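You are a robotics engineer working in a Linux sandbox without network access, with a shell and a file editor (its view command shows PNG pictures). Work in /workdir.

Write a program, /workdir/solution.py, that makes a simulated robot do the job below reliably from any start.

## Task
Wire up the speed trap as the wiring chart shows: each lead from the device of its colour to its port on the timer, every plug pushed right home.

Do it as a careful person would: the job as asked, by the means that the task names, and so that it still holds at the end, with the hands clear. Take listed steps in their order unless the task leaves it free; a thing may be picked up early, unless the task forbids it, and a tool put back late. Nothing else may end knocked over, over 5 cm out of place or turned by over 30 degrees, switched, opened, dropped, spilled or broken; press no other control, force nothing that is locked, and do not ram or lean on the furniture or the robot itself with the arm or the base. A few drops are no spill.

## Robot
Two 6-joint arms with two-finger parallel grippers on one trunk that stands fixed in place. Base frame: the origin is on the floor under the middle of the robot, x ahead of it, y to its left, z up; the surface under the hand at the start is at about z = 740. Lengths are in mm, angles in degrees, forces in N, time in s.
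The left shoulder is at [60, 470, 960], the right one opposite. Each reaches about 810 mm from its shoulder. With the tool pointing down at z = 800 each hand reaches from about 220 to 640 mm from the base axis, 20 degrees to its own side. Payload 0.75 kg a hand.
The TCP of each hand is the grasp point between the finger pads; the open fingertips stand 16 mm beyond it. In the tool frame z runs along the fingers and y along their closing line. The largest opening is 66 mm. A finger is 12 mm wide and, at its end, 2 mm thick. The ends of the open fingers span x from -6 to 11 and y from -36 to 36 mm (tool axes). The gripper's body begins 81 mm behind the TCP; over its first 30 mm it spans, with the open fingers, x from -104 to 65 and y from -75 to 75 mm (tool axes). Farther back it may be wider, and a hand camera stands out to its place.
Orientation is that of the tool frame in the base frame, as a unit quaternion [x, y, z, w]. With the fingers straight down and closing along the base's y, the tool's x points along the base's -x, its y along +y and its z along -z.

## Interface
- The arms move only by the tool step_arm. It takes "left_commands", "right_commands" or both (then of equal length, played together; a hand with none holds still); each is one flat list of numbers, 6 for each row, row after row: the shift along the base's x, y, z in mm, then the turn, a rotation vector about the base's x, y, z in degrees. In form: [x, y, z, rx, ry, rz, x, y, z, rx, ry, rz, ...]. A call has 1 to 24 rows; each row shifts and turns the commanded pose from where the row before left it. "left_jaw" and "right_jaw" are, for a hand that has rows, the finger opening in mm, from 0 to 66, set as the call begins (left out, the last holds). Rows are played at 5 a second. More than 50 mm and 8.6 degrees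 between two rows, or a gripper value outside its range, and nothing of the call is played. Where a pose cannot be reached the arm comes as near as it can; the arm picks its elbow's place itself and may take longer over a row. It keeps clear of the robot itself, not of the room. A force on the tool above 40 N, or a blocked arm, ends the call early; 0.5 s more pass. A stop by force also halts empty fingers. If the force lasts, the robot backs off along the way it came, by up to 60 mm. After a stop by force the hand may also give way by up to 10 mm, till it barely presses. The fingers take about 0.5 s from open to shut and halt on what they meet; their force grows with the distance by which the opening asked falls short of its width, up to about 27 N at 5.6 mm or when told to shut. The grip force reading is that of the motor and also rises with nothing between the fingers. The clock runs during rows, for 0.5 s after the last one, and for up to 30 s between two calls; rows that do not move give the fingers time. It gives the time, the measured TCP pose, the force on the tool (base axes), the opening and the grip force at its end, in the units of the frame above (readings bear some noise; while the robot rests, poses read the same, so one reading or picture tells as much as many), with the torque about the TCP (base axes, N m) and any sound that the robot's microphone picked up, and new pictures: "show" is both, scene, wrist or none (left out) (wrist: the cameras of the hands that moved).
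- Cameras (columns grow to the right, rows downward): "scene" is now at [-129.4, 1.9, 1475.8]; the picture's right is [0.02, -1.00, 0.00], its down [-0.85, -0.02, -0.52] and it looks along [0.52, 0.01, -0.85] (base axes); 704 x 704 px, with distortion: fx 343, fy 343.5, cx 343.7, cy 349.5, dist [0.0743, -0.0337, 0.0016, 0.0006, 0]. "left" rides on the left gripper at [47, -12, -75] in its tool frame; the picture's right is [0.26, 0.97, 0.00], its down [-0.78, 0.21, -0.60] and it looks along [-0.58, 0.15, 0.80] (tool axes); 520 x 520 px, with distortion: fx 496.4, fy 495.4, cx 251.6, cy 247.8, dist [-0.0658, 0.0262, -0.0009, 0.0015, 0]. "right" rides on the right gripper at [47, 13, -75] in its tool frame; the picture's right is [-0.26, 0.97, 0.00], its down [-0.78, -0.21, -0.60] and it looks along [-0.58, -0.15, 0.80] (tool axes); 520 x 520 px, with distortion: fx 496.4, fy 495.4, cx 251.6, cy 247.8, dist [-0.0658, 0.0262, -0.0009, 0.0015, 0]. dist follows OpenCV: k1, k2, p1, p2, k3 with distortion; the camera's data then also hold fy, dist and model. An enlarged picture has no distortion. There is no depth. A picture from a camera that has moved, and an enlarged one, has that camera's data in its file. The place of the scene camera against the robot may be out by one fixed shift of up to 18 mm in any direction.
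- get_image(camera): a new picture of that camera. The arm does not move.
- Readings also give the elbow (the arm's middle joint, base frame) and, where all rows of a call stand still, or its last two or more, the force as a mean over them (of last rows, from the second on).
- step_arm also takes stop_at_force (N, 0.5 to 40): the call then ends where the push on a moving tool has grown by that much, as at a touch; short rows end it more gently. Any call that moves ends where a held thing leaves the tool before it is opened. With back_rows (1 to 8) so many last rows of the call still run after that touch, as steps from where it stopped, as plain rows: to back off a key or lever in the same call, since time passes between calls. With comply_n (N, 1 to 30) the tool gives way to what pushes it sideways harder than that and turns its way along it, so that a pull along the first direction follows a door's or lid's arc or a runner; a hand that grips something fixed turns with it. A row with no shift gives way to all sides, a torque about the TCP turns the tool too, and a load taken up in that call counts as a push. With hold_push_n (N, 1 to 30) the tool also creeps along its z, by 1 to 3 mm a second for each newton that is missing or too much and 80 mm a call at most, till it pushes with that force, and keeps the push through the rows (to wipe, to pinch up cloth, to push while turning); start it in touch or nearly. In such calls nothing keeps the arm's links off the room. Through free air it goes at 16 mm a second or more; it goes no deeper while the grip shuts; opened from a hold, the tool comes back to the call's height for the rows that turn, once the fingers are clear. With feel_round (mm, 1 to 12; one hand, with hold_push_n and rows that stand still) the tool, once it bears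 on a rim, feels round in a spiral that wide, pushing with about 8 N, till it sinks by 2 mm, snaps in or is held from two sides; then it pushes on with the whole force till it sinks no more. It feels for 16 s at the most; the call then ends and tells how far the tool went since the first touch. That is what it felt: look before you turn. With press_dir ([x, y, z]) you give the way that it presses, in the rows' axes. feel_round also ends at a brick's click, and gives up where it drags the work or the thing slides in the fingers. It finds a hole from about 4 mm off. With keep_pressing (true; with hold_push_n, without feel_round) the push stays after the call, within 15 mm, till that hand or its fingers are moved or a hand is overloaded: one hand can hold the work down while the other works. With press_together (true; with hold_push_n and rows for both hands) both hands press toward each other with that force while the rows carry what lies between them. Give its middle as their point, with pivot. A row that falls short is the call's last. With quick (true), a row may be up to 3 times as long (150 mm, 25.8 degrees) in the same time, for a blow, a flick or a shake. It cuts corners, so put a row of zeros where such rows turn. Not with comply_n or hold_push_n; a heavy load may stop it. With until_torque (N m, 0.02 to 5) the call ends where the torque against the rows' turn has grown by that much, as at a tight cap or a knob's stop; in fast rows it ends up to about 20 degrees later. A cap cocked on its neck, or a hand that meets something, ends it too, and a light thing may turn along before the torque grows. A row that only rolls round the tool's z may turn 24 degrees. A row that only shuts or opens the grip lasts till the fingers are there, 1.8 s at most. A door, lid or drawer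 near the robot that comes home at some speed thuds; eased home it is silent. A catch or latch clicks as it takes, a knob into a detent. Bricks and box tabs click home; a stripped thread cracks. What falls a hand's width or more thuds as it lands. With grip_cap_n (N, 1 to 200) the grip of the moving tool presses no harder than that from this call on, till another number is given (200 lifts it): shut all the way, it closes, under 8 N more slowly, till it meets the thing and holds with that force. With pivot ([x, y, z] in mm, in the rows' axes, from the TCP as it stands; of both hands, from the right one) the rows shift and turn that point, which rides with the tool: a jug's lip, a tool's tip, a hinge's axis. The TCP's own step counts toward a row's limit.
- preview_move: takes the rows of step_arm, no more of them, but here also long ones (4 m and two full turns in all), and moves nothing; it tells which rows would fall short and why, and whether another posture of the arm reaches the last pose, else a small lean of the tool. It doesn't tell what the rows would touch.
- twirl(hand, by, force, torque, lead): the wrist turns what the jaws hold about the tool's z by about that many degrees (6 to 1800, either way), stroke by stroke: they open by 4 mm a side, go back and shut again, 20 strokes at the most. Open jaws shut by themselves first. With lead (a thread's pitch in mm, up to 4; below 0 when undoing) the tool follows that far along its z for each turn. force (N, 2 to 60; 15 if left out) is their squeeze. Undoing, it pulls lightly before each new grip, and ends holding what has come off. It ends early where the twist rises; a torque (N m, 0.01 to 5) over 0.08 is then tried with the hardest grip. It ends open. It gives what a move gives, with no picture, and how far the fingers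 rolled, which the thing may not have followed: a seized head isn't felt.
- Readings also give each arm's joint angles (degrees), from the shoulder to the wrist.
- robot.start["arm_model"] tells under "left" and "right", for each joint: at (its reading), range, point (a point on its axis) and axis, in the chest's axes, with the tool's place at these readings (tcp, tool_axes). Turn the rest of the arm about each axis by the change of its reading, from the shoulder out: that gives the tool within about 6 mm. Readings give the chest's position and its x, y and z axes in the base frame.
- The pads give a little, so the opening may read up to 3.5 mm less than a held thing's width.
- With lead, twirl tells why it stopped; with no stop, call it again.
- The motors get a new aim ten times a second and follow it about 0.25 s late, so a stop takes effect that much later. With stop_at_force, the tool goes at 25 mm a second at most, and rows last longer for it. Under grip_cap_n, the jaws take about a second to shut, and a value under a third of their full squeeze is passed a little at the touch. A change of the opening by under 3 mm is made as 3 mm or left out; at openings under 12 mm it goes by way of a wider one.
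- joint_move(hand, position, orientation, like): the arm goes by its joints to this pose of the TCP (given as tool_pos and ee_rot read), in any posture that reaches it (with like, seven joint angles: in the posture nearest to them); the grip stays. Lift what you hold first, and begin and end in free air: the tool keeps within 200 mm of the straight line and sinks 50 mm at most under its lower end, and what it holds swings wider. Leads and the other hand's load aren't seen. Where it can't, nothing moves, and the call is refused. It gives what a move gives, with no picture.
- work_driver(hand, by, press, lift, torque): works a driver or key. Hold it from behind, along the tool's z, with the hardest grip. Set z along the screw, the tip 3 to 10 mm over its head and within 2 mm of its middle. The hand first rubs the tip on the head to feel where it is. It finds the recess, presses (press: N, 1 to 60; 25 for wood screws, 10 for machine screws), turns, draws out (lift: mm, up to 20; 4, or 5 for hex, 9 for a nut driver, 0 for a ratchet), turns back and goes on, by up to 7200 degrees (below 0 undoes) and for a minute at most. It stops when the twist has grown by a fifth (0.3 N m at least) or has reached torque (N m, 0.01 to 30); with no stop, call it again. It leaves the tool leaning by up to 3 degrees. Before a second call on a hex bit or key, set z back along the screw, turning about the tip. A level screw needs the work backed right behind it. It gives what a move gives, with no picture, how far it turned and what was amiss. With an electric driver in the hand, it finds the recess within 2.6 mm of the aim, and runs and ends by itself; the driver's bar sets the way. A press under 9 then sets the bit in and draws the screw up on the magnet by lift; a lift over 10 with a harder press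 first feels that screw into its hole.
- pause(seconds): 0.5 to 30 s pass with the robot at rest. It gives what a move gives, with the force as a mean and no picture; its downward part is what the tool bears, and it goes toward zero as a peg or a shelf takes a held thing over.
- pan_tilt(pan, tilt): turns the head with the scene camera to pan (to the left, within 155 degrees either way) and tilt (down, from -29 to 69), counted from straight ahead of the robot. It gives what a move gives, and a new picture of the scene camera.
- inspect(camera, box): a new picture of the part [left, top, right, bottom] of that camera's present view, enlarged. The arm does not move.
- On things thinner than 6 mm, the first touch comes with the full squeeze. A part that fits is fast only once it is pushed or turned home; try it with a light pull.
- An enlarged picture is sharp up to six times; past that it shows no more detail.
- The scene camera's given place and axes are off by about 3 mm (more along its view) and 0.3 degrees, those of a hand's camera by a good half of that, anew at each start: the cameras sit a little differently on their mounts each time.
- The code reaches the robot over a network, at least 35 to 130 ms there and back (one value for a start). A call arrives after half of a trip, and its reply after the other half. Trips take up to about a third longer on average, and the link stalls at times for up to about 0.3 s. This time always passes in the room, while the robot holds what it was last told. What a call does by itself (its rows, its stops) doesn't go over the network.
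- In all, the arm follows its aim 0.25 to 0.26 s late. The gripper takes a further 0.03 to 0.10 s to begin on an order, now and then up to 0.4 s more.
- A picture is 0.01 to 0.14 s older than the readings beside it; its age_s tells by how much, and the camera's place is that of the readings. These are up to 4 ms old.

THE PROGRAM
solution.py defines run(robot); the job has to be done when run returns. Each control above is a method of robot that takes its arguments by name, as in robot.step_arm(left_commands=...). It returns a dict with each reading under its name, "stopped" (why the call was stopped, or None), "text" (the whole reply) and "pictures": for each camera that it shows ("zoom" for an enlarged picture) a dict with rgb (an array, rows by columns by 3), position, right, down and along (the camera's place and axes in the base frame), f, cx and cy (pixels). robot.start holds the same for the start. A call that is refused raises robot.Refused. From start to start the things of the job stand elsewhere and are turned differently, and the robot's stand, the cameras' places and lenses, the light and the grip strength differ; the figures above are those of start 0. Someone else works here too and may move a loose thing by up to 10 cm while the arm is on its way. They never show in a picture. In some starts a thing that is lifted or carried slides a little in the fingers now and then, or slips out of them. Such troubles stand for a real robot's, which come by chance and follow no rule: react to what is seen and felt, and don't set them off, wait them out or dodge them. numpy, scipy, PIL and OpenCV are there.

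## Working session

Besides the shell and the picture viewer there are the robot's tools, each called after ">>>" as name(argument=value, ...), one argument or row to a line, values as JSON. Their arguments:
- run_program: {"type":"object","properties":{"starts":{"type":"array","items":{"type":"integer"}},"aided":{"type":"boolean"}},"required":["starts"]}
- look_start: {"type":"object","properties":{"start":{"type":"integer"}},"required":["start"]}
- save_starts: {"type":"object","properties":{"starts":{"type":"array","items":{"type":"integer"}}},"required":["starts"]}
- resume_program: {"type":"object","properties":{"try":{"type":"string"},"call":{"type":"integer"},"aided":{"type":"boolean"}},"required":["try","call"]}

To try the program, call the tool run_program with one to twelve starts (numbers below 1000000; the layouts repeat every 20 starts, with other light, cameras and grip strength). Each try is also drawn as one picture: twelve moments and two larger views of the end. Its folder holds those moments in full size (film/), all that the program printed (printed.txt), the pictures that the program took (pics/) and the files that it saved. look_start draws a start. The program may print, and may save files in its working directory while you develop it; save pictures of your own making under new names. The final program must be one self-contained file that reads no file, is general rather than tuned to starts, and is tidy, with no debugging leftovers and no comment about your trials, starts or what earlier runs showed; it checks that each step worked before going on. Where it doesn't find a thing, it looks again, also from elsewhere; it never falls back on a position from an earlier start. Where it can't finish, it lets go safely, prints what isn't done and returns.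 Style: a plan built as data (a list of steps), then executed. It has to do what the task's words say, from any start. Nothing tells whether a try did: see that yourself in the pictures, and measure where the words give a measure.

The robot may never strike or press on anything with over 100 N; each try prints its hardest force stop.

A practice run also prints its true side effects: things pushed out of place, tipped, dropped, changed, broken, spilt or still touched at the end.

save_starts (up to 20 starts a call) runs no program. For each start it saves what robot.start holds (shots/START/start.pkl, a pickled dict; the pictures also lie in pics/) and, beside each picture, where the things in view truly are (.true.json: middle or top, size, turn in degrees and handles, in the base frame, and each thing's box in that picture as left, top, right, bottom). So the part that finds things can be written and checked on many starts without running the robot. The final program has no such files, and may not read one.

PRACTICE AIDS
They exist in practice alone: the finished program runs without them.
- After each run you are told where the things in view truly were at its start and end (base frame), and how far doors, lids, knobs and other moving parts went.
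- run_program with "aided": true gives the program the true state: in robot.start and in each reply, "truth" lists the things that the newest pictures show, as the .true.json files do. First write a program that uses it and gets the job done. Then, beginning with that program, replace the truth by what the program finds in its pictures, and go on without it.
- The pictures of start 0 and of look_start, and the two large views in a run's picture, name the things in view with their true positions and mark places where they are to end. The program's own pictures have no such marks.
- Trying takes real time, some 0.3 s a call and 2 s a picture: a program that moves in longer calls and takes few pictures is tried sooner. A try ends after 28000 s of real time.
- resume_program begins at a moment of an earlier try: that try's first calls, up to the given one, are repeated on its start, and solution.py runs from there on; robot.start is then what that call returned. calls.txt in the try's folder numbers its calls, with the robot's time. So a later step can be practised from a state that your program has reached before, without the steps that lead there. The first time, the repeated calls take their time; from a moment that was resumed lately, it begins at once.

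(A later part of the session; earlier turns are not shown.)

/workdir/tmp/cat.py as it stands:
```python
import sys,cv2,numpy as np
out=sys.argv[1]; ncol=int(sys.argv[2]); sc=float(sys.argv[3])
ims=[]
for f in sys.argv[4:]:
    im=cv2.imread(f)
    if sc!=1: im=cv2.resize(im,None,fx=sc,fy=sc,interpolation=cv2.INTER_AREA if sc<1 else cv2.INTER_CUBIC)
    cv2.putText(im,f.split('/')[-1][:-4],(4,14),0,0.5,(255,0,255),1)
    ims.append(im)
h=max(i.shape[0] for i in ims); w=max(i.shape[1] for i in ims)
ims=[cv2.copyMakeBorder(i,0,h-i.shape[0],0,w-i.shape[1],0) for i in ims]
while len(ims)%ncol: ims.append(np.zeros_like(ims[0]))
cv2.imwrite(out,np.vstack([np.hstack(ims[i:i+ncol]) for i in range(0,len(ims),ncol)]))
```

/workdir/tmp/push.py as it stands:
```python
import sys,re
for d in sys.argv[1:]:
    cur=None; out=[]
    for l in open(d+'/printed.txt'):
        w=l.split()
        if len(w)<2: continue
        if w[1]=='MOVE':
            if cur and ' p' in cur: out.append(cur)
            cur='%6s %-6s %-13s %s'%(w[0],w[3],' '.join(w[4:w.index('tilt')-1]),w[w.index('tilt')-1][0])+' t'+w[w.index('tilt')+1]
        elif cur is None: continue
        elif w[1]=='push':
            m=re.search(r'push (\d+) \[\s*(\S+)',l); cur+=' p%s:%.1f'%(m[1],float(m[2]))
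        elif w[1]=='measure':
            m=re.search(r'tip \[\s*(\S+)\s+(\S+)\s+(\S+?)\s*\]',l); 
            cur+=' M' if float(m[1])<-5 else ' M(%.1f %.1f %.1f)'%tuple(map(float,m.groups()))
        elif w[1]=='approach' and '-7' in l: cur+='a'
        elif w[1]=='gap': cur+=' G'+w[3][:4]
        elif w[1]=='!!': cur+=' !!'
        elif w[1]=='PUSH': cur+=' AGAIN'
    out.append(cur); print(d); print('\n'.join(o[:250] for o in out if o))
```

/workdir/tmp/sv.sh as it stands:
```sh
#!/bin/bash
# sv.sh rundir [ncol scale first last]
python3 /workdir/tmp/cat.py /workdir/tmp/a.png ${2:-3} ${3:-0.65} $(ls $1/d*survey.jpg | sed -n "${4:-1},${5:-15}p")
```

```bash
cd /workdir && awk '/MOVE plug red timer FINISH/{f=1} f{print} /MOVE relay white/{exit}' runs/025_start8/printed.txt | sed 's/  */ /g' | cut -c1-210; for s in 0 1 2 3 4 5 6 7 8 10; do grep SURVEY runs/025_start$s/printed.txt | tail -1 | cut -d' ' -f3- | cut -c1-220; done; ls runs/025_start8 | head -100 | tr '\n' ' '
```

```text
 201.1 MOVE plug red timer FINISH left tilt 25 roll -10 (-32 53 -15) grip 18/-0 (6.5, 6.5) cost 0.0 burden 0.0 
 209.7 learn 6 [ 0.65 0.01 -0.26 -1.95 -1.69 3.32 -6.72 3.88 -3.31]
 209.7 hover d015 moved [0.75 0.15 0.01]
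 216.0 down [ 0.25 -0.86 1.12 -0.32 -0.23 0.12] [-1.4 1.2 2.3]
 218.6 width 10.6
 226.5 learn 5 [-0.81 -0.04 -0.25 2.08 2.92 1.32 8.82 6.51 -3.3 ]
 229.5 approach (-21, -18) [-18.91 -0.29 1.01] [-10.39 -0.06 0.26] [-4.5 6.1 0.6]
 229.5 measure d016 n 1 q [0.59, 0.56] sup [0.67 0.87 0. 0.76 0.91 0.76] moved [ 1.62 0.11 -1.72 -0.05 0.02 -0.23] tip [-17.29 -0.24 -0.71] [-10.44 -0.03 0.04] anch [-0.01 0.64 -0.01] [0.38 0.11 0.55]
 232.7 approach (-14, -11) [-11.88 -0.8 -0.03] [-9.98 0.18 -0.01] [-4.3 6.4 1.2]
 232.7 measure d017 n 1 q [0.57, 0.55] sup [0.66 0.89 0. 0.76 0.89 0.68] moved [ 0.04 0.22 0.03 -0.02 -0.06 0.05] tip [-11.84 -0.56 0.02] [-10. 0.11 0.03] anch [-0.01 0.84 -0.01] [0.73 0.17 0.97]
 238.0 approach (-7, -4, -1.5) [-1.16 0.58 -0.19] [-9.88 0.02 0.14] [-5.2 7.1 1. ]
 239.9 approach (3,) [ 1.65 -0.41 0.64] [-10.25 0.02 0.18] [-1.7 1.7 0.8]
 241.7 push 3 [ 3.69 -0.03 -0.02] [-10.03 -0.29 -0.4 ] [-4.9 3.3 0.6] 10.6
 243.7 push 6 [ 4.52 -0.34 0.16] [-9.87 -0.39 -0.5 ] [-8.8 5.7 -1.6] 10.6
 245.3 push 8 [ 6.61 -0.26 0.54] [-9.7 -0.51 -0.44] [-8.8 1.6 -2.8] 10.6
 247.4 push 11 [ 8.63 -0.59 0.56] [-9.56 -0.65 -0.61] [-12.3 2. -1.7] 10.6
 249.4 push 14 [ 9.78 -0.87 0.68] [-9.4 -0.68 -0.69] [-16.7 5.1 -2.8] 10.6
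 251.4 push 17 [10.98 -1.1 0.63] [-9.7 -0.63 -0.03] [-19.9 5.1 -2. ] 10.6
 253.0 !! stopped left stopped in row 5 (left hand): the arm was blocked; the commanded pose [-3.2 5.4 -0.8]
 253.0 push 19 [12.73 0.62 1.1 ] [-9.58 -0.7 -0.35] [-3.2 5.4 -0.8] 10.6
 253.0 letgo [12.73 0.62 1.1 ] [-3.2 5.4 -0.8] 10.6
 263.6 SURVEY d018 home 2 tFINISH:1.4/0.80 FINISH:-0.2/0.49 | w0.82 w0.68 g0.56 g0.72 y0.80 y0.81 b0.77 b0.77
 263.6 MOVE relay white timer DC IN right tilt 18 roll 0.0 (-69 -66 6) grip 7/-0 (6.5, 2.8) cost 10.7 burden 0.0 to (-52 -45 0)
SURVEY d060 home 10 tDC IN:-0.5/0.79 POWER:-0.4/0.84 tSTART:-0.0/0.73 START:0.2/0.49 tRESET:-0.5/0.72 RESET:-0.4/0.53 tOUT:-0.5/0.57 DISPLAY:-0.4/0.55 tFINISH:-0.6/0.77 FINISH:-0.4/0.49 | 
d080 home 9 tDC IN:-0.4/0.77 POWER:-0.3/0.80 tSTART:0.1/0.76 START:-0.2/0.48 tRESET:0.0/0.76 RESET:-0.3/0.48 tOUT:0.4/0.63 tFINISH:-0.3/0.77 FINISH:0.2/0.46 | 
SURVEY d061 home 10 tDC IN:-0.4/0.79 POWER:-0.2/0.83 tSTART:0.1/0.78 START:-0.3/0.51 tRESET:-0.0/0.63 RESET:-0.2/0.49 tOUT:0.2/0.66 DISPLAY:-0.3/0.56 tFINISH:0.1/0.72 FINISH:0.2/0.50 | 
SURVEY d069 home 9 tDC IN:-0.2/0.83 POWER:-0.3/0.86 tSTART:-0.1/0.82 START:0.2/0.53 tRESET:-0.6/0.75 RESET:-0.2/0.55 DISPLAY:-0.4/0.57 tFINISH:-0.0/0.78 FINISH:-0.4/0.53 | 
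SURVEY d068 home 10 tDC IN:-0.5/0.81 POWER:-0.6/0.81 tSTART:-0.5/0.79 START:-0.4/0.52 tRESET:-0.4/0.70 RESET:-0.4/0.52 tOUT:-0.5/0.69 DISPLAY:-0.4/0.56 tFINISH:0.0/0.74 FINISH:0.1/0.51 | 
SURVEY d058 home 10 tDC IN:-0.5/0.86 POWER:-0.4/0.86 tSTART:-0.4/0.83 START:0.1/0.54 tRESET:-0.4/0.74 RESET:-0.3/0.55 tOUT:0.0/0.66 DISPLAY:-0.3/0.58 tFINISH:0.1/0.78 FINISH:-0.3/0.53 | 
SURVEY d061 home 10 tDC IN:-0.5/0.76 POWER:-0.1/0.81 tSTART:-0.3/0.76 START:-0.3/0.47 tRESET:-0.0/0.67 RESET:-0.4/0.50 tOUT:0.0/0.63 DISPLAY:0.3/0.54 tFINISH:0.1/0.73 FINISH:-0.2/0.47 | 
SURVEY d058 home 10 tDC IN:-0.5/0.86 POWER:-0.5/0.84 tSTART:-0.5/0.85 START:-0.4/0.54 tRESET:-0.5/0.87 RESET:-0.4/0.57 tOUT:0.4/0.63 DISPLAY:-0.4/0.58 tFINISH:0.1/0.84 FINISH:-0.3/0.54 | 
SURVEY d066 home 9 tDC IN:-0.5/0.82 POWER:-0.3/0.82 tSTART:-0.5/0.81 START:-0.3/0.53 tRESET:-0.6/0.79 RESET:-0.3/0.54 tOUT:-0.5/0.61 DISPLAY:-0.3/0.55 tFINISH:1.5/0.81 FINISH:-0.3/0.51 | 
SURVEY d058 home 10 tDC IN:-0.4/0.79 POWER:-0.3/0.82 tSTART:-0.5/0.74 START:-0.4/0.52 tRESET:-0.6/0.54 RESET:-0.4/0.49 tOUT:-0.2/0.63 DISPLAY:-0.4/0.52 tFINISH:-0.0/0.68 FINISH:-0.3/0.51 | 
calls.txt d001_survey.jpg d002_hover.jpg d003_survey.jpg d004_hover.jpg d005_survey.jpg d006_hover.jpg d007_survey.jpg d008_hover.jpg d009_survey.jpg d010_hover.jpg d011_m.jpg d012_m.jpg d013_m.jpg d014_survey.jpg d015_hover.jpg d016_m.jpg d017_m.jpg d018_survey.jpg d019_hover.jpg d020_survey.jpg d021_hover.jpg d022_m.jpg d023_m.jpg d024_m.jpg d025_m.jpg d026_m.jpg d027_m.jpg d028_survey.jpg d029_hover.jpg d030_survey.jpg d031_hover.jpg d032_m.jpg d033_m.jpg d034_m.jpg d035_survey.jpg d036_hover.jpg d037_m.jpg d038_m.jpg d039_m.jpg d040_survey.jpg d041_hover.jpg d042_m.jpg d043_m.jpg d044_m.jpg d045_survey.jpg d046_hover.jpg d047_m.jpg d048_m.jpg d049_m.jpg d050_survey.jpg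 d051_hover.jpg d052_m.jpg d053_m.jpg d054_m.jpg d055_survey.jpg d056_hover.jpg d057_m.jpg d058_m.jpg d059_m.jpg d060_survey.jpg d061_hover.jpg d062_survey.jpg d063_hover.jpg d064_m.jpg d065_m.jpg d066_survey.jpg d067_gap.jpg film film.png panel.pkl pics printed.txt solution.py 
```

```bash
cd /workdir && awk '/MOVE plug green timer START/{f=1} f{print} /MOVE relay red/{if(f)exit}' runs/025_start6/printed.txt | sed 's/  */ /g' | cut -c1-210 | tail -32; python3 tmp/push.py runs/025_start* 2>&1 | tail -110 | cut -c1-150
```

```text
 249.9 MOVE plug green timer START left tilt 18 roll 0 (-87 -129 -63) grip 18/0 (6.5, 6.5) cost 0.0 burden 0.5 
 257.1 learn 4 [ 1.1 0.61 -0.39 -2.38 0.41 0.37 11.31 8.88 -0.87]
 257.1 hover d021 moved [ 0.87 0.28 -0.71]
 263.0 down [ 1.47 -0.8 1.18 -0.26 -0.26 0.12] [ 0.5 -0.1 1.9]
 265.7 width 10.3
 274.2 learn 8 [-0.77 0.08 -0.15 1.21 0.19 0.19 4.67 9.61 -3.77]
 277.4 approach (-21, -18) [-18.02 -0.48 1.9 ] [ 0.01 -0.21 -0.73] [-4.2 3.9 -0.1]
 277.4 measure d022 n 1 q [0.58, 0.44] sup [0.76 0.91 0. 0.76 0.8 0.56] moved [ 0.48 -0.63 -1.92 -0.22 0.05 -1.56] tip [-17.54 -1.48 -0.03] [-0.21 -0.16 -2.29] anch [ 0.18 -0.31 0.23] [0.24 0.19 0.55]
 280.1 approach (-14, -11) [-10.1 0.11 1.06] [-0.18 -0.08 -0.49] [-4.3 3.6 0.5]
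 280.1 measure d023 n 1 q [0.54, 0.44] sup [0.74 0.89 0. 0.78 0.84 0.54] moved [-0.03 -0.2 0.4 -0.25 -0.34 0.01] tip [-10.13 -0.08 1.54] [-0.43 -0.43 -0.48] anch [ 0.28 -0.48 0.34] [0.27 0.37 0.89]
 284.5 approach (-7, -4, -1.5) [-1.49 -0.24 0.28] [-0.09 0.3 -0.61] [-4. 4.2 1. ]
 286.3 approach (3,) [ 2.71 -0.51 -0.09] [-0.06 0.2 -0.64] [-6.5 5.4 1.5]
 287.9 push 3 [3.57 0.01 0.08] [ 0.26 0.14 -0.78] [-4.9 2.2 -0.1] 10.3
 289.4 push 6 [ 5.28 -0.08 0.58] [ 0.19 -0.26 -0.79] [-7.7 0. 0.4] 10.3
 290.8 push 8 [ 7.93 -0.09 1.71] [ 0.07 -0.52 -0.95] [-11.5 3.7 0.8] 10.3
 292.5 push 11 [10.22 -0.85 0.8 ] [ 0.18 -0.51 -0.81] [-15.8 4.7 1.4] 10.3
 294.2 push 14 [11.15 -1.21 0.8 ] [ 0.51 -0.3 -1.09] [-21.6 6.6 2.5] 10.1
 295.9 !! stopped left stopped in row 5 (left hand): the held thing left the tool; the comman [-1.4 1.5 -0.3]
 295.9 push 17 [20.63 2.16 6.86] [ 0.36 -1.2 -1.09] [-1.4 1.5 -0.3] 0.0
 295.9 letgo [20.63 2.16 6.86] [-1.4 1.5 -0.3] 0.0
 304.9 SURVEY d024 home 3 tDC IN:-0.5/0.75 POWER:-0.3/0.79 tSTART:4.0/0.78 START:-0.4/0.48 | y0.76 y0.78 b0.69 b0.69 r0.63 r0.66
 311.5 learn 4 [ 1.15 0.57 -0.28 -2.39 0.36 0.43 11.99 8.83 -0.64]
 311.5 gap d025 3.8 timer START [[0.74 0.79 0. ]]
 311.5 PUSH AGAIN (18, np.float64(3.77579365480364))
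 319.9 push 6 [ 9.06 0.74 -1.19] [ 0.51 0.07 -0.82] [-10.9 2.7 1. ] 5.9
 322.1 push 12 [ 9.79 -0.96 -0.93] [ 0.4 -0.13 -1.12] [-15.5 0.9 2.4] 5.9
 323.8 push 16 [14.28 -0.2 0.44] [ 0.41 -0.87 -1.51] [-16.1 1. -0.9] 5.9
 326.4 letgo [15.31 -2.63 -2.81] [-32.9 12.1 6.8] 6.1
 331.2 learn 3 [ 1.17 0.57 -0.24 -2.4 0.33 0.47 12.22 8.82 -0.51]
 331.2 gap d026 -0.4 timer START [[0.72 0.84 0. ]]
 334.4 SURVEY d027 home 4 tDC IN:-0.5/0.75 POWER:-0.4/0.79 tSTART:-0.4/0.74 START:-0.4/0.48 | y0.74 y0.78 b0.70 b0.68 r0.65 r0.65
 334.4 MOVE relay red FINISH left tilt 18 roll 0.0 (-77 -27 -19) grip 18/-0 (6.5, 6.5) cost 0.0 burden 0.0 to (-64 -32 -1)
  17.4 white  timer DC IN   l t18 M Maaa p3:2.1 p6:3.2 p8:4.0 p11:4.9 p14:5.6 p17:9.9 p19:10.5 M(9.9 0.0 1.0)
 126.0 yellow RESET         l t12 M Ma p3:3.2 p6:4.8 p8:7.9 p11:9.4 p14:13.3 p17:14.5 p19:14.9 M(14.9 -0.7 1.3)
 209.2 white  POWER         l t12 M Maaa p3:2.4 p6:3.4 p8:5.4 p11:6.0 p14:10.3 p17:10.7 p19:11.0 M(9.9 -0.2 2.5)
 281.6 green  START         l t18 M Ma p3:3.0 p6:4.7 p8:7.8 p11:9.4 p14:10.5 p17:14.5 p19:15.1 M(14.8 0.2 0.4)
 374.3 green  timer START   l t18 M Ma p3:3.3 p6:4.8 p8:8.4 p11:10.2 p14:14.7 p17:15.0 p19:15.4 M(15.3 0.7 -0.2)
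 435.6 blue   DISPLAY       r t18 M Maa p3:2.0 p6:2.6 p8:3.1 p11:4.7 p14:8.4 p17:9.7 p19:9.8 M(8.8 0.4 1.2)
 500.5 blue   timer OUT     r t25a M Maaa p3:1.6 p6:2.6 p8:3.9 p11:4.6 p14:5.3 p17:9.8 !! p19:9.4
 607.4 red    FINISH        r t18 M Ma p3:3.6 p6:4.7 p8:8.3 p11:10.0 p14:14.7 p17:15.1 p19:15.4 M(15.1 0.4 0.7)
 694.6 red    timer FINISH  r t18 M Ma p3:2.7 p6:3.8 p8:7.0 p11:9.1 p14:13.1 p17:14.5 p19:14.7 M(15.4 -0.2 -1.0)
 756.3 yellow timer RESET   l t18 M Ma p3:4.2 p6:5.0 p8:8.2 p11:9.7 p14:14.3 p17:14.6 p19:15.9 M(15.7 1.0 -0.6)
runs/025_start1
  17.5 white  timer DC IN   l t18 M Maaa p3:1.9 p6:3.0 p8:4.4 p11:6.1 p14:9.6 p17:10.2 p19:10.6 M(10.3 0.2 -0.2)
  90.3 white  POWER         l t12 M Maa p3:2.8 p6:3.2 p8:4.6 p11:5.1 p14:5.4 p17:10.1 p19:10.2 M(9.4 -0.5 0.6)
 148.4 green  START         l t18 M Ma p3:3.1 p6:4.6 p8:6.3 p11:8.9 p14:10.3 p17:14.3 p19:14.4 M(14.3 -1.1 1.3)
 233.5 green  timer START   l t25 M Maaa p3:2.8 p6:4.1 p8:5.1 p11:7.5 p14:9.1 p17:9.4 p19:14.7 M(14.8 -0.6 1.6)
 366.1 red    FINISH        r t25 M Ma p3:4.6 p6:5.4 p8:7.4 p11:8.8 p14:10.2 p17:11.9 p19:14.4 M(14.1 1.3 0.8)
 510.6 red    timer FINISH  l t25 M Maaa p3:2.6 p6:3.1 p8:4.3 p11:7.9 p14:8.9 p17:10.3 p19:14.3 M(14.4 0.1 -0.2)
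 588.4 yellow RESET         l t18 M Ma p3:3.1 p6:3.6 p8:4.8 p11:8.9 p14:10.5 p17:14.4 p19:15.1 M(14.5 0.1 0.6)
 642.5 yellow timer RESET   l t18 M Ma p3:0.3 p6:0.4 p8:0.6 p11:0.5 M Ma p3:3.7 p6:7.0 p8:8.3 p11:9.9 p14:13.9 p17:14.6 p19:14.7 M(15.1 -0.1 0.5)
 721.6 blue   DISPLAY       r t18 M Ma p3:1.1 p6:2.8 p8:3.3 p11:4.9 p14:5.3 p17:9.6 p19:9.9 M(9.9 1.1 1.8)
 970.5 blue   timer OUT     l t32 M Ma p3:1.4 p6:2.8 p8:3.1 p11:4.3 p14:5.6 p17:9.5 p19:9.7 M(10.2 0.3 -0.1)
1032.4 blue   DISPLAY       l t-10
runs/025_start10
  17.4 white  timer DC IN   l t18 M Maaa p3:2.1 p6:2.9 p8:3.7 p11:5.2 p14:6.4 p17:10.2 p19:10.7 M(11.1 0.4 1.0)
 120.9 yellow RESET         l t12 M Ma p3:2.8 p6:4.7 p8:7.6 p11:9.3 p14:10.4 p17:14.6 p19:15.0 M(14.8 -0.2 0.9)
 206.1 white  POWER         l t12 M Maa p3:3.0 p6:4.4 p8:5.6 p11:6.4 p14:10.3 p17:10.6 p19:10.9 M(10.0 -0.1 1.3)
 265.1 green  START         l t25 M Ma p3:4.3 p6:7.3 p8:8.8 p11:10.0 p14:14.1 p17:14.8 p19:14.9 M(15.7 0.2 0.9)
 328.3 green  timer START   l t18 M Maaa p3:2.8 p6:3.8 p8:7.5 p11:9.9 p14:13.9 p17:15.0 p19:15.2 M(14.8 -0.1 2.1)
 410.1 blue   DISPLAY       r t18 M Ma p3:1.9 p6:2.5 p8:2.9 p11:4.3 p14:5.5 p17:9.3 p19:9.6 M(10.2 1.4 1.9)
 497.5 red    FINISH        r t12 M Ma p3:3.5 p6:5.1 p8:7.8 p11:9.8 p14:14.6 p17:14.6 p19:14.7 M(15.2 -0.3 -3.4)
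 588.0 blue   timer OUT     r t25 M Maaa p3:1.1 p6:1.3 p8:2.9 p11:4.8 p14:5.6 p17:5.8 p19:9.3 M(9.5 0.3 0.7)
 669.4 red    timer FINISH  l t25 M Maaa p3:0.5 p6:3.5 p8:4.9 p11:8.4 p14:10.7 p17:14.6 !! p19:14.8
 752.4 yellow timer RESET   l t18 M Maaa p3:3.3 p6:5.2 p8:8.8 p11:10.0 p14:14.6 p17:15.2 p19:15.6 M(15.2 0.7 -1.2)
runs/025_start2
  16.9 white  timer DC IN   l t18 M Maaa p3:2.3 p6:3.2 p8:4.5 p11:5.5 p14:10.2 p17:10.9 p19:11.3 M(10.2 0.8 0.1)
 119.0 yellow RESET         l t12 M Ma p3:3.2 p6:3.9 p8:5.3 p11:8.4 p14:10.4 p17:14.6 p19:15.8 M(15.0 -0.2 0.9)
 200.2 white  POWER         l t12 M Maa p3:1.6 p6:3.9 p8:4.1 p11:5.1 p14:6.0 p17:10.2 p19:12.1 M(9.2 0.0 1.2)
 265.2 green  START         l t18 M Ma p3:3.9 p6:4.7 p8:7.9 p11:9.7 p14:10.9 p17:14.8 p19:15.4 M(15.4 0.2 0.2)
 354.5 green  timer START   l t18 M Ma p3:4.0 p6:5.4 p8:8.2 p11:10.1 p14:14.9 p17:16.9 p19:19.8 M(15.4 0.7 -0.5)
 439.7 red    FINISH        r t18 M Ma p3:3.2 p6:4.5 p8:7.5 p11:9.1 p14:10.6 p17:14.6 p19:15.2 M(14.9 0.1 -0.3)
 497.5 red    timer FINISH  r t18 M Ma p3:4.5 p6:7.4 p8:8.5 p11:9.4 p14:14.7 p17:14.9 p19:15.1 M(14.8 -0.4 -0.5)
 580.7 yellow timer RESET   l t18 M Maaa p3:2.7 p6:4.4 p8:7.8 p11:9.5 p14:14.5 p17:15.1 p19:19.9 M(15.4 1.0 -0.6)
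 656.5 blue   DISPLAY       r t18 M Ma p3:1.0 p6:2.4 p8:4.1 p11:5.0 p14:5.9 p17:9.8 p19:10.1 M(10.0 -0.4 -0.0)
 709.3 blue   timer OUT     r t25 M Maa p3:2.1 p6:2.4 p8:3.8 p11:4.8 p14:5.2 p17:5.8 p19:9.7 M(10.3 -1.1 -1.2)
runs/025_start3
  17.3 white  timer DC IN   l t18 M Ma p3:2.3 p6:3.4 p8:4.8 p11:5.3 p14:6.3 p17:8.3 p19:10.6 M(8.6 -2.6 2.5) p21:8.8 p24:9.3 M(8.2 -3.6 3.2) !! p27:9.
  77.5 white  POWER         l t18 M Maa p3:2.2 p6:3.0 p8:4.6 p11:5.3 p14:6.0 p17:9.8 p19:10.4 M(9.2 -2.7 3.4)
 170.1 green  START         l t18 M Maa p3:1.3 p6:1.8 p8:4.0 p11:7.8 p14:9.9 p17:13.1 p19:15.4 M(14.1 -2.1 2.8)
 313.5 green  timer START   l t18 M Ma p3:2.9 p6:3.3 p8:5.0 p11:8.0 p14:8.5 p17:9.5 p19:10.7 p21:15.1 M(13.8 -2.2 1.0)
 371.2 blue   DISPLAY       r t18 M Maa p3:2.3 p6:3.1 p8:4.0 p11:5.1 p14:5.5 p17:9.4 p19:9.6 M(9.5 0.0 0.1)
 469.1 red    FINISH        r t18 M Maaa p3:2.9 p6:4.6 p8:7.8 p11:9.8 p14:13.7 p17:14.7 p19:14.8 M(15.2 0.6 1.0)
 571.0 red    timer FINISH  r t32 M Ma p3:4.0 p6:4.7 p8:7.7 p11:9.3 p14:10.4 p17:14.6 p19:14.8 M(15.2 -0.2 -1.1)
 630.0 yellow RESET         l t18 M Maaa p3:3.4 p6:3.8 p8:5.2 p11:8.3 p14:10.1 p17:10.5 p19:11.9 p21:15.0 M(13.8 -2.2 4.3)
 763.2 yellow timer RESET   l t18 M Maaa p3:2.8 p6:5.3 p8:7.9 p11:9.2 p14:10.0 p17:14.5 p19:14.9 M(13.8 -2.8 1.8)
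 839.1 blue   timer OUT     r t12
runs/025_start4
  43.0 yellow timer RESET   l t12 M Ma p3:1.1 p6:1.8 p8:5.4 p11:8.5 p14:9.3 p17:12.5 p19:15.0 M(15.2 0.1 -0.4)
 127.6 yellow RESET         l t12 M Maaa p3:3.6 p6:4.9 p8:8.0 p11:9.5 p14:13.6 p17:15.0 p19:15.1 M(15.5 -0.5 2.5)
 197.4 white  timer DC IN   l t18 M Maa p3:1.9 p6:3.0 p8:4.3 p11:5.6 p14:6.4 p17:10.4 p19:10.7 M(10.8 0.3 -0.6)
 251.8 white  POWER         l t12 M Maaa p3:2.1 p6:3.1 p8:4.2 p11:5.0 p14:5.9 p17:9.9 p19:10.6 M(10.3 -0.8 1.8)
 312.1 green  START         l t18 M Ma p3:3.5 p6:4.5 p8:7.1 p11:8.9 p14:9.6 p17:11.2 p19:14.6 M(14.8 -0.1 1.2)
 398.6 green  timer START   l t18 M Maa p3:2.6 p6:4.4 p8:8.0 p11:9.4 p14:14.5 p17:14.9 p19:15.2 M(15.0 -0.2 0.5)
 464.5 blue   DISPLAY       r t18 M Maaa p3:0.7 p6:2.4 p8:3.1 p11:4.4 p14:5.1 p17:8.6 p19:9.4 M(7.9 0.4 1.0) p21:8.1 p24:8.2 !! p27:8.0
 616.3 blue   timer OUT     l t12 M Maaa p3:0.7 p6:0.6 p8:0.8 p11:2.6 M Maa p3:1.2 p6:2.8 p8:3.2 p11:4.7 p14:9.7 p17:10.1 p19:10.2 M(10.1 0.5 -0.1)
 713.8 red    FINISH        l t18 M Maaaa p3:0.6 p6:0.7 p8:0.8 p11:1.1 M Ma p3:3.6 p6:3.7 p8:8.7 p11:9.3 p14:10.0 p17:12.8 !! p19:14.6
 839.2 red    timer FINISH  l t18 M Ma p3:4.2 p6:8.0 p8:9.1 p11:10.2 p14:14.7 p17:14.9 p19:15.1 M(15.8 0.3 -0.9)
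runs/025_start5
  45.1 red    FINISH        r t32 M Maaa p3:1.7 p6:2.5 p8:4.7 p11:8.6 p14:10.3 p17:14.2 p19:15.4 M(15.2 0.0 0.1)
 150.6 red    timer FINISH  r t32 M Maa p3:1.7 p6:4.5 p8:7.5 p11:8.8 p14:10.2 p17:14.6 p19:16.1 M(15.2 -0.1 0.2)
 244.9 yellow timer RESET   l t18 M Maaa p3:3.6 p6:4.9 p8:7.8 p11:9.5 p14:10.8 p17:14.7 p19:15.2 M(15.1 -0.8 0.7)
 318.6 yellow RESET         l t18 M Maa p3:1.5 p6:4.5 p8:7.5 p11:9.7 p14:13.4 p17:14.5 p19:15.3 M(14.5 -0.7 2.3)
 383.7 white  timer DC IN   l t18 M Maa p3:1.9 p6:3.1 p8:4.7 p11:5.5 p14:6.4 p17:10.5 p19:11.3 M(10.3 -0.2 0.3)
 442.1 white  POWER         l t12 M Maa p3:3.0 p6:4.1 p8:4.8 p11:5.5 p14:6.1 p17:10.2 p19:11.1 M(9.3 -0.8 1.1)
 498.3 green  START         l t18 M Ma p3:4.4 p6:6.7 p8:8.9 p11:9.9 p14:14.3 p17:14.9 p19:15.3 M(15.0 -0.6 0.6)
 583.9 green  timer START   l t18 M Maa p3:3.0 p6:4.9 p8:8.3 p11:9.9 p14:10.8 p17:15.3 p19:16.2 M(14.7 -0.6 0.6)
 651.5 blue   DISPLAY       r t18 M Maa p3:1.7 p6:3.2 p8:3.6 p11:4.5 p14:5.7 p17:9.8 p19:10.1 M(10.4 -0.4 -0.4)
 711.4 blue   timer OUT     r t25 M Maaa p3:1.2 p6:2.2 p8:3.1 p11:4.4 p14:5.5 p17:9.7 !! p19:9.8
runs/025_start6
  16.4 white  timer DC IN   l t18 M Ma p3:1.6 p6:3.1 p8:4.3 p11:5.5 p14:10.4 p17:11.1 p19:13.4 M(10.3 0.1 0.0)
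 127.8 white  POWER         l t12 M Maa p3:2.3 p6:3.5 p8:4.2 p11:4.9 p14:5.7 p17:9.9 p19:11.8 M(10.3 -0.9 2.1)
 192.8 green  START         l t18 M Ma p3:3.8 p6:5.1 p8:8.1 p11:9.8 p14:14.4 p17:15.6 p19:18.0 M(14.5 0.4 0.1)
 249.9 green  timer START   l t18 M Ma p3:3.6 p6:5.3 p8:7.9 p11:10.2 p14:11.2 !! p17:20.6 G3.8 AGAIN p6:9.1 p12:9.8 p16:14.3 G-0.4
 361.2 red    FINISH        r t18 M Ma p3:3.7 p6:5.1 p8:8.4 p11:10.0 p14:14.5 p17:15.0 p19:17.6 M(14.8 0.0 -0.2)
 421.0 red    timer FINISH  r t25 M Maaa p3:2.3 p6:4.1 p8:7.4 p11:9.8 p14:14.2 p17:14.7 p19:15.1 M(16.2 -0.6 -1.7)
 497.7 yellow timer RESET   l t18 M Maa p3:1.0 p6:4.3 p8:8.6 p11:10.9 p14:15.0 p17:18.9 p19:25.4 M(15.2 0.7 -1.8)
 553.1 yellow RESET         l t18 M Ma p3:3.5 p6:6.7 p8:9.0 p11:10.2 p14:14.4 p17:16.4 p19:20.2 M(14.8 0.4 -0.5)
 608.2 blue   DISPLAY       r t18 M Ma p3:1.3 p6:2.1 p8:2.6 p11:3.8 p14:4.6 p17:5.5 p19:9.7 M(9.9 -0.2 -0.5)
 659.4 blue   timer OUT     r t25 M Maaaa p3:0.0 p6:0.1 p8:0.3 p11:2.3 M Ma Maaaa p3:2.6 p6:2.8 p8:3.7 p11:5.0 p14:5.5 p17:9.2 !! p19:9.4
runs/025_start7
 103.9 red    FINISH        r t18 M Ma p3:3.2 p6:4.3 p8:7.5 p11:9.7 p14:14.6 p17:16.0 p19:17.8 M(15.4 -0.3 -1.0)
 191.9 red    timer FINISH  r t25 M Maaa p3:1.8 p6:2.3 p8:3.2 p11:7.6 p14:9.4 p17:10.5 p19:14.7 M(15.5 0.1 -0.7)
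 271.0 yellow timer RESET   l t18 M Ma p3:4.0 p6:7.5 p8:9.4 p11:10.6 p14:14.6 p17:15.5 p19:17.6 M(15.7 1.7 -1.6)
 329.0 yellow RESET         l t12 M Ma p3:3.8 p6:6.2 p8:8.1 p11:9.3 p14:13.7 p17:14.5 p19:15.3 M(14.6 -0.3 1.0)
 386.6 white  timer DC IN   l t18 M Maa p3:2.4 p6:3.0 p8:4.3 p11:5.7 p14:7.3 p17:10.6 p19:12.7 M(11.2 1.5 -1.1)
 443.5 white  POWER         l t12 M Maa p3:1.5 p6:2.4 p8:2.7 p11:4.7 p14:7.3 p17:10.1 p19:11.9 M(10.5 -0.1 0.8)
 501.4 green  START         l t18 M Maaa p3:2.6 p6:3.6 p8:7.6 p11:9.8 p14:14.5 p17:15.8 p19:16.7 M(14.8 -0.4 2.0)
 575.1 green  timer START   l t18 M Maaa p3:4.0 p6:5.2 p8:8.2 p11:9.3 p14:10.2 p17:14.5 p19:16.3 M(15.3 0.8 -0.5)
 650.3 blue   DISPLAY       r t18 M Maaaa p3:1.9 p6:3.0 p8:3.3 p11:4.7 p14:5.4 p17:9.3 p19:10.0 M(9.9 -0.0 0.2)
 719.7 blue   timer OUT     r t25 M Maaaa p3:1.4 p6:2.7 p8:2.9 p11:4.7 p14:5.0 p17:8.8 !! p19:9.5
runs/025_start8
 135.2 red    FINISH        r t18 M Ma p3:3.5 p6:4.7 p8:8.9 p11:10.4 p14:14.6 p17:15.3 p19:17.6 M(15.8 -1.3 -0.2)
 201.1 red    timer FINISH  l t25 M Ma p3:3.7 p6:4.5 p8:6.6 p11:8.6 p14:9.8 p17:11.0 !! p19:12.7
 291.2 white  timer DC IN   l t18 M Ma p3:1.6 p6:2.6 p8:3.5 p11:4.9 p14:6.0 p17:10.3 p19:10.7 M(8.6 -2.1 2.0) p21:9.4 M(8.7 -1.9 2.0) p24:9.9 M(8.6 -2
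 384.4 yellow RESET         l t18 M Ma p3:3.3 p6:4.6 p8:7.4 p11:9.3 p14:10.6 p17:14.4 p19:14.9 M(14.6 -1.5 0.9)
 441.4 white  POWER         l t12 M Maa p3:2.0 p6:3.3 p8:4.4 p11:5.5 p14:6.3 p17:10.2 p19:11.0 M(10.1 -1.6 1.1)
 500.3 yellow timer RESET   l t18 M Ma p3:3.5 p6:5.2 p8:7.8 p11:9.1 p14:10.5 p17:14.4 p19:14.9 M(13.7 -1.8 0.5)
 559.9 green  START         l t18 M Ma p3:3.6 p6:5.0 p8:7.6 p11:9.3 p14:10.2 p17:14.6 p19:14.9 M(13.8 -1.7 1.1)
 619.3 green  timer START   l t18 M Ma p3:3.5 p6:7.6 p8:9.3 p11:10.1 p14:10.6 p17:14.5 p19:14.7 M(13.6 -1.8 0.6)
 679.7 blue   DISPLAY       r t18 M Ma p3:1.6 p6:2.8 p8:3.4 p11:4.6 p14:5.9 p17:9.8 p19:10.3 M(10.9 -1.1 -0.5)
 760.4 blue   timer OUT     r t25 Ma Ma p3:1.5 p6:3.0 p8:3.1 p11:4.5 p14:6.1 p17:10.2 !! p19:9.7 G1.2
```

```bash
cd /workdir && tmp/sv.sh runs/025_start1 3 0.6 1 21; ls runs/025_start1/d*survey.jpg | wc -l
```

```text
25
```

View /workdir/tmp/a.png

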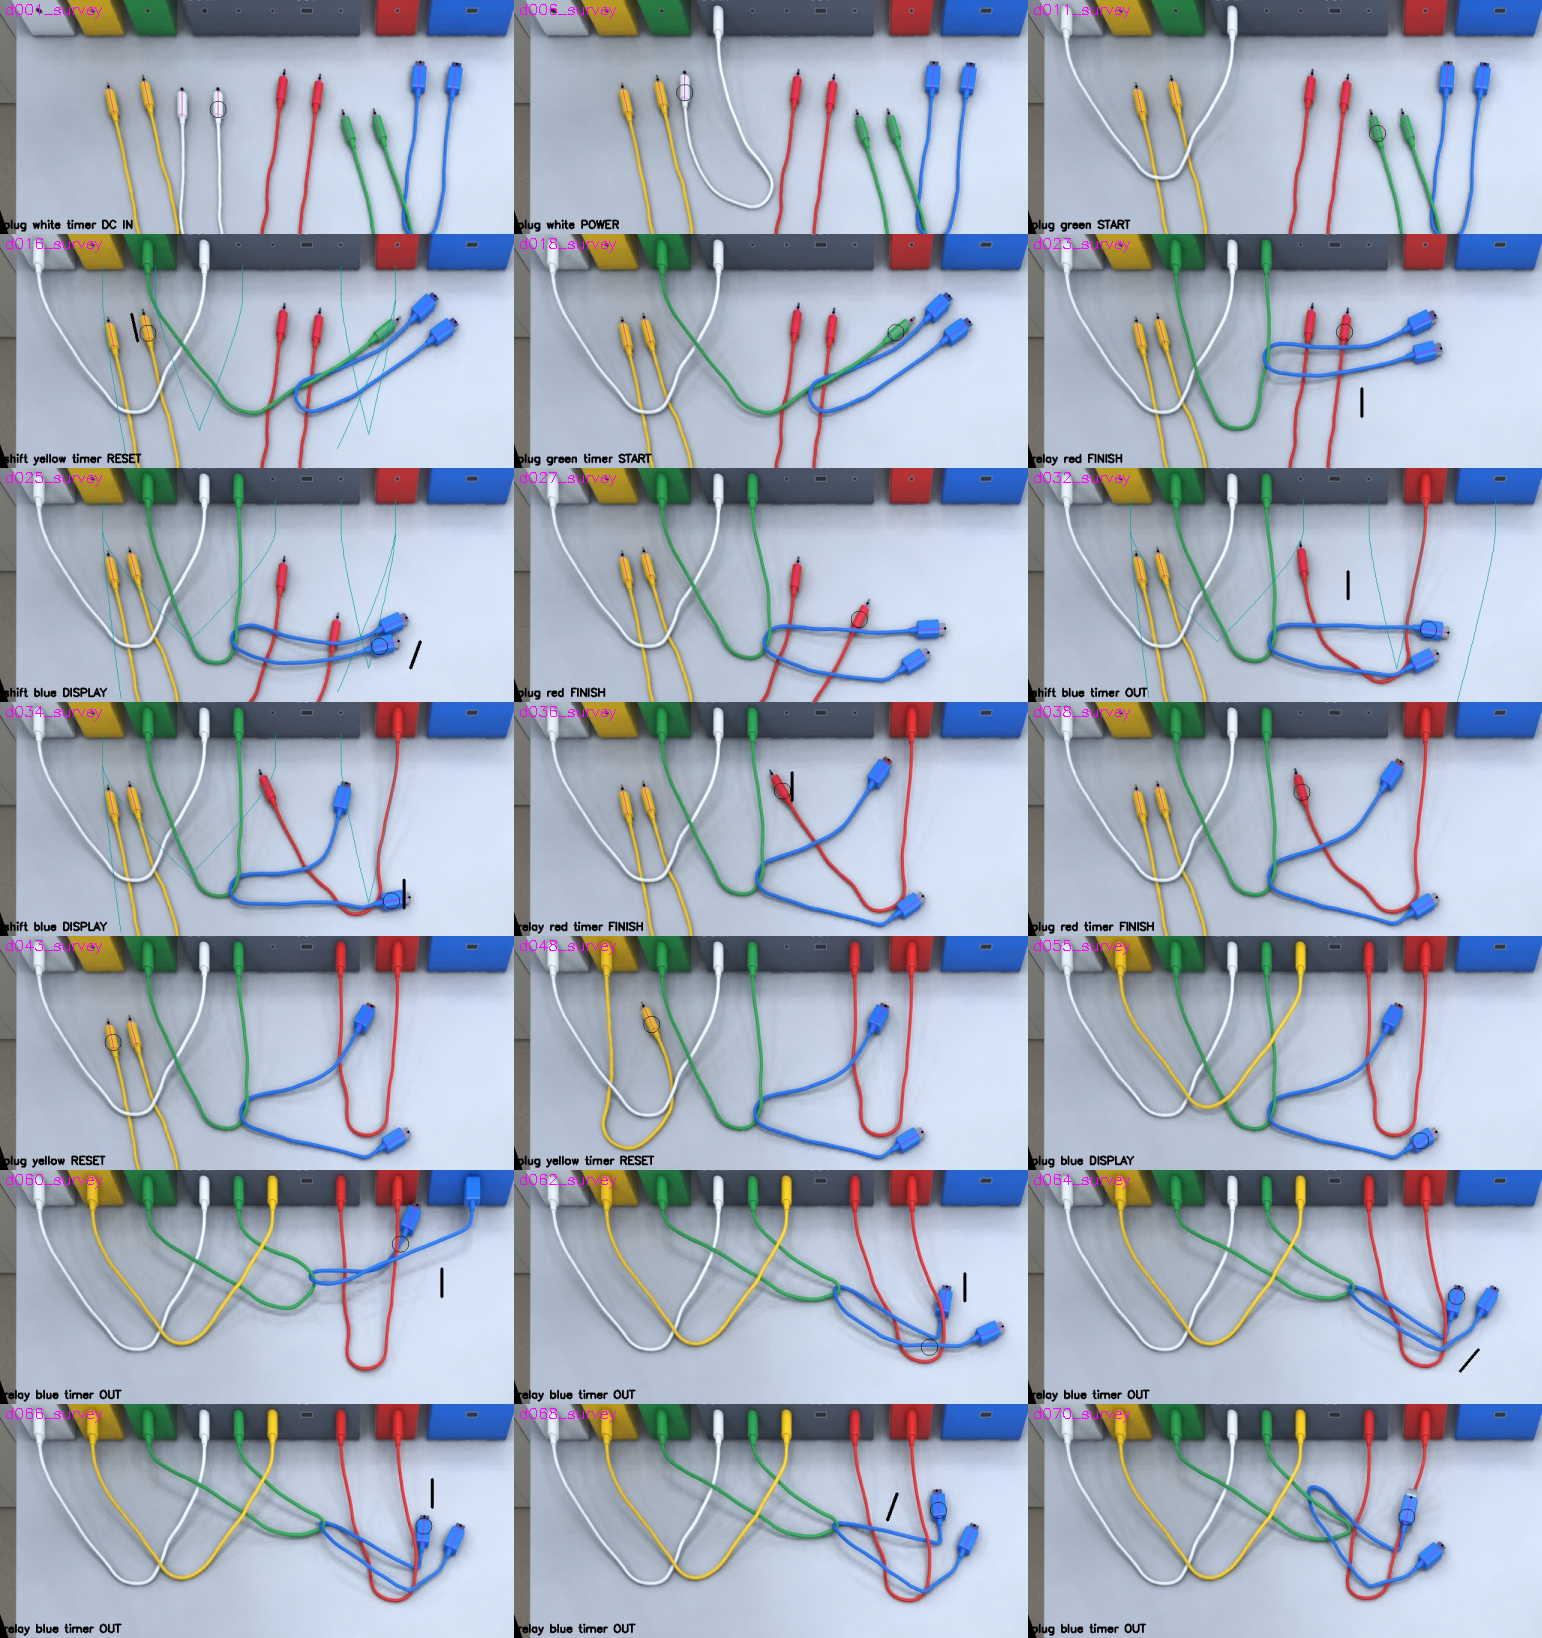

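```bash
cd /workdir && tmp/sv.sh runs/025_start3 3 0.6 1 21; ls runs/025_start3/d*survey.jpg | wc -l
```

```text
24
```

View /workdir/tmp/a.png

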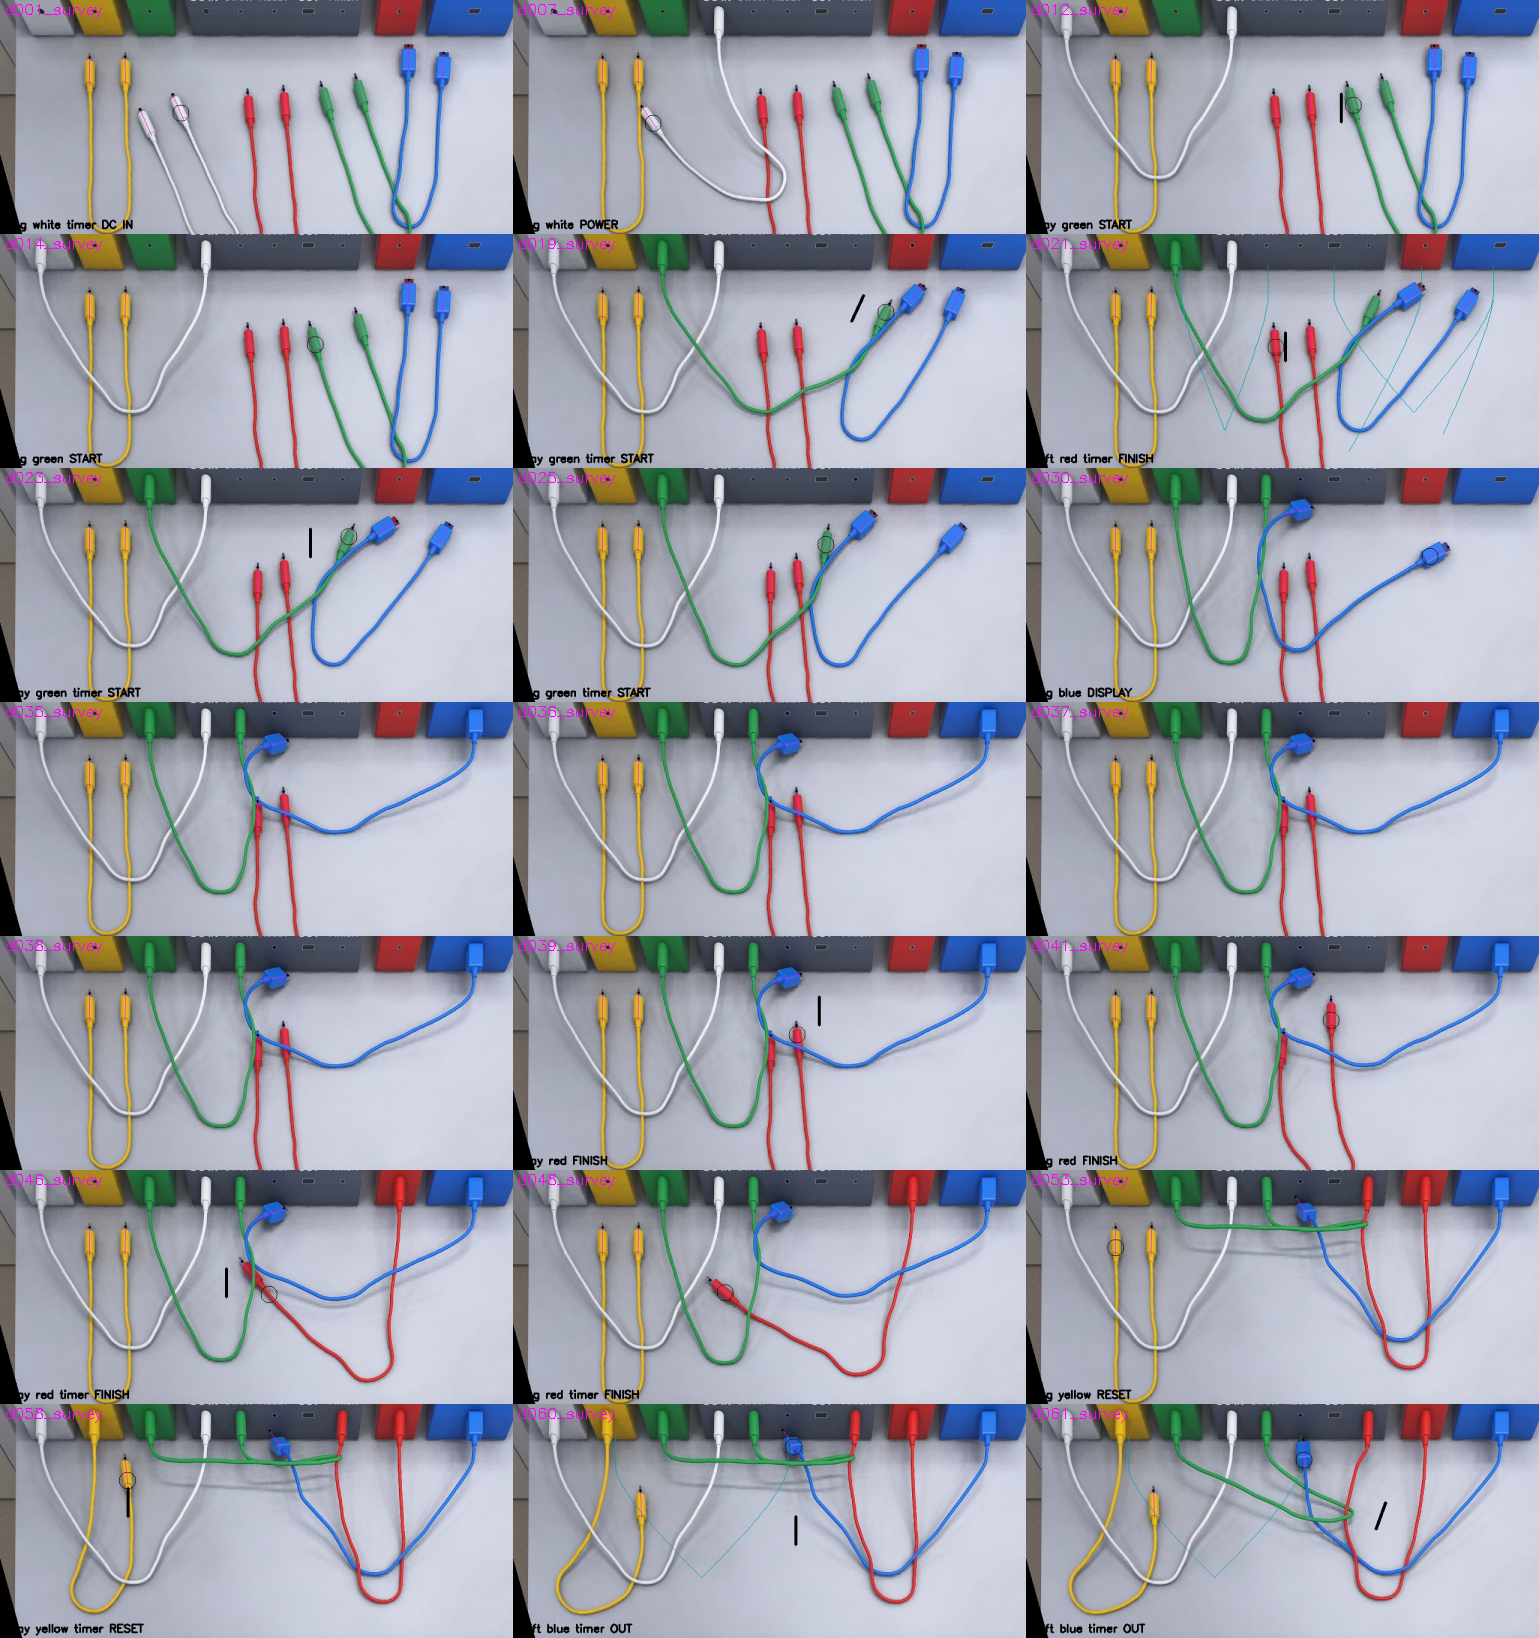

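```bash
cd /workdir && tmp/sv.sh runs/025_start8 3 0.55 1 15; cp tmp/a.png tmp/b.png;  tmp/sv.sh runs/025_start10 3 0.55 1 15
```

```text
(no output)
```

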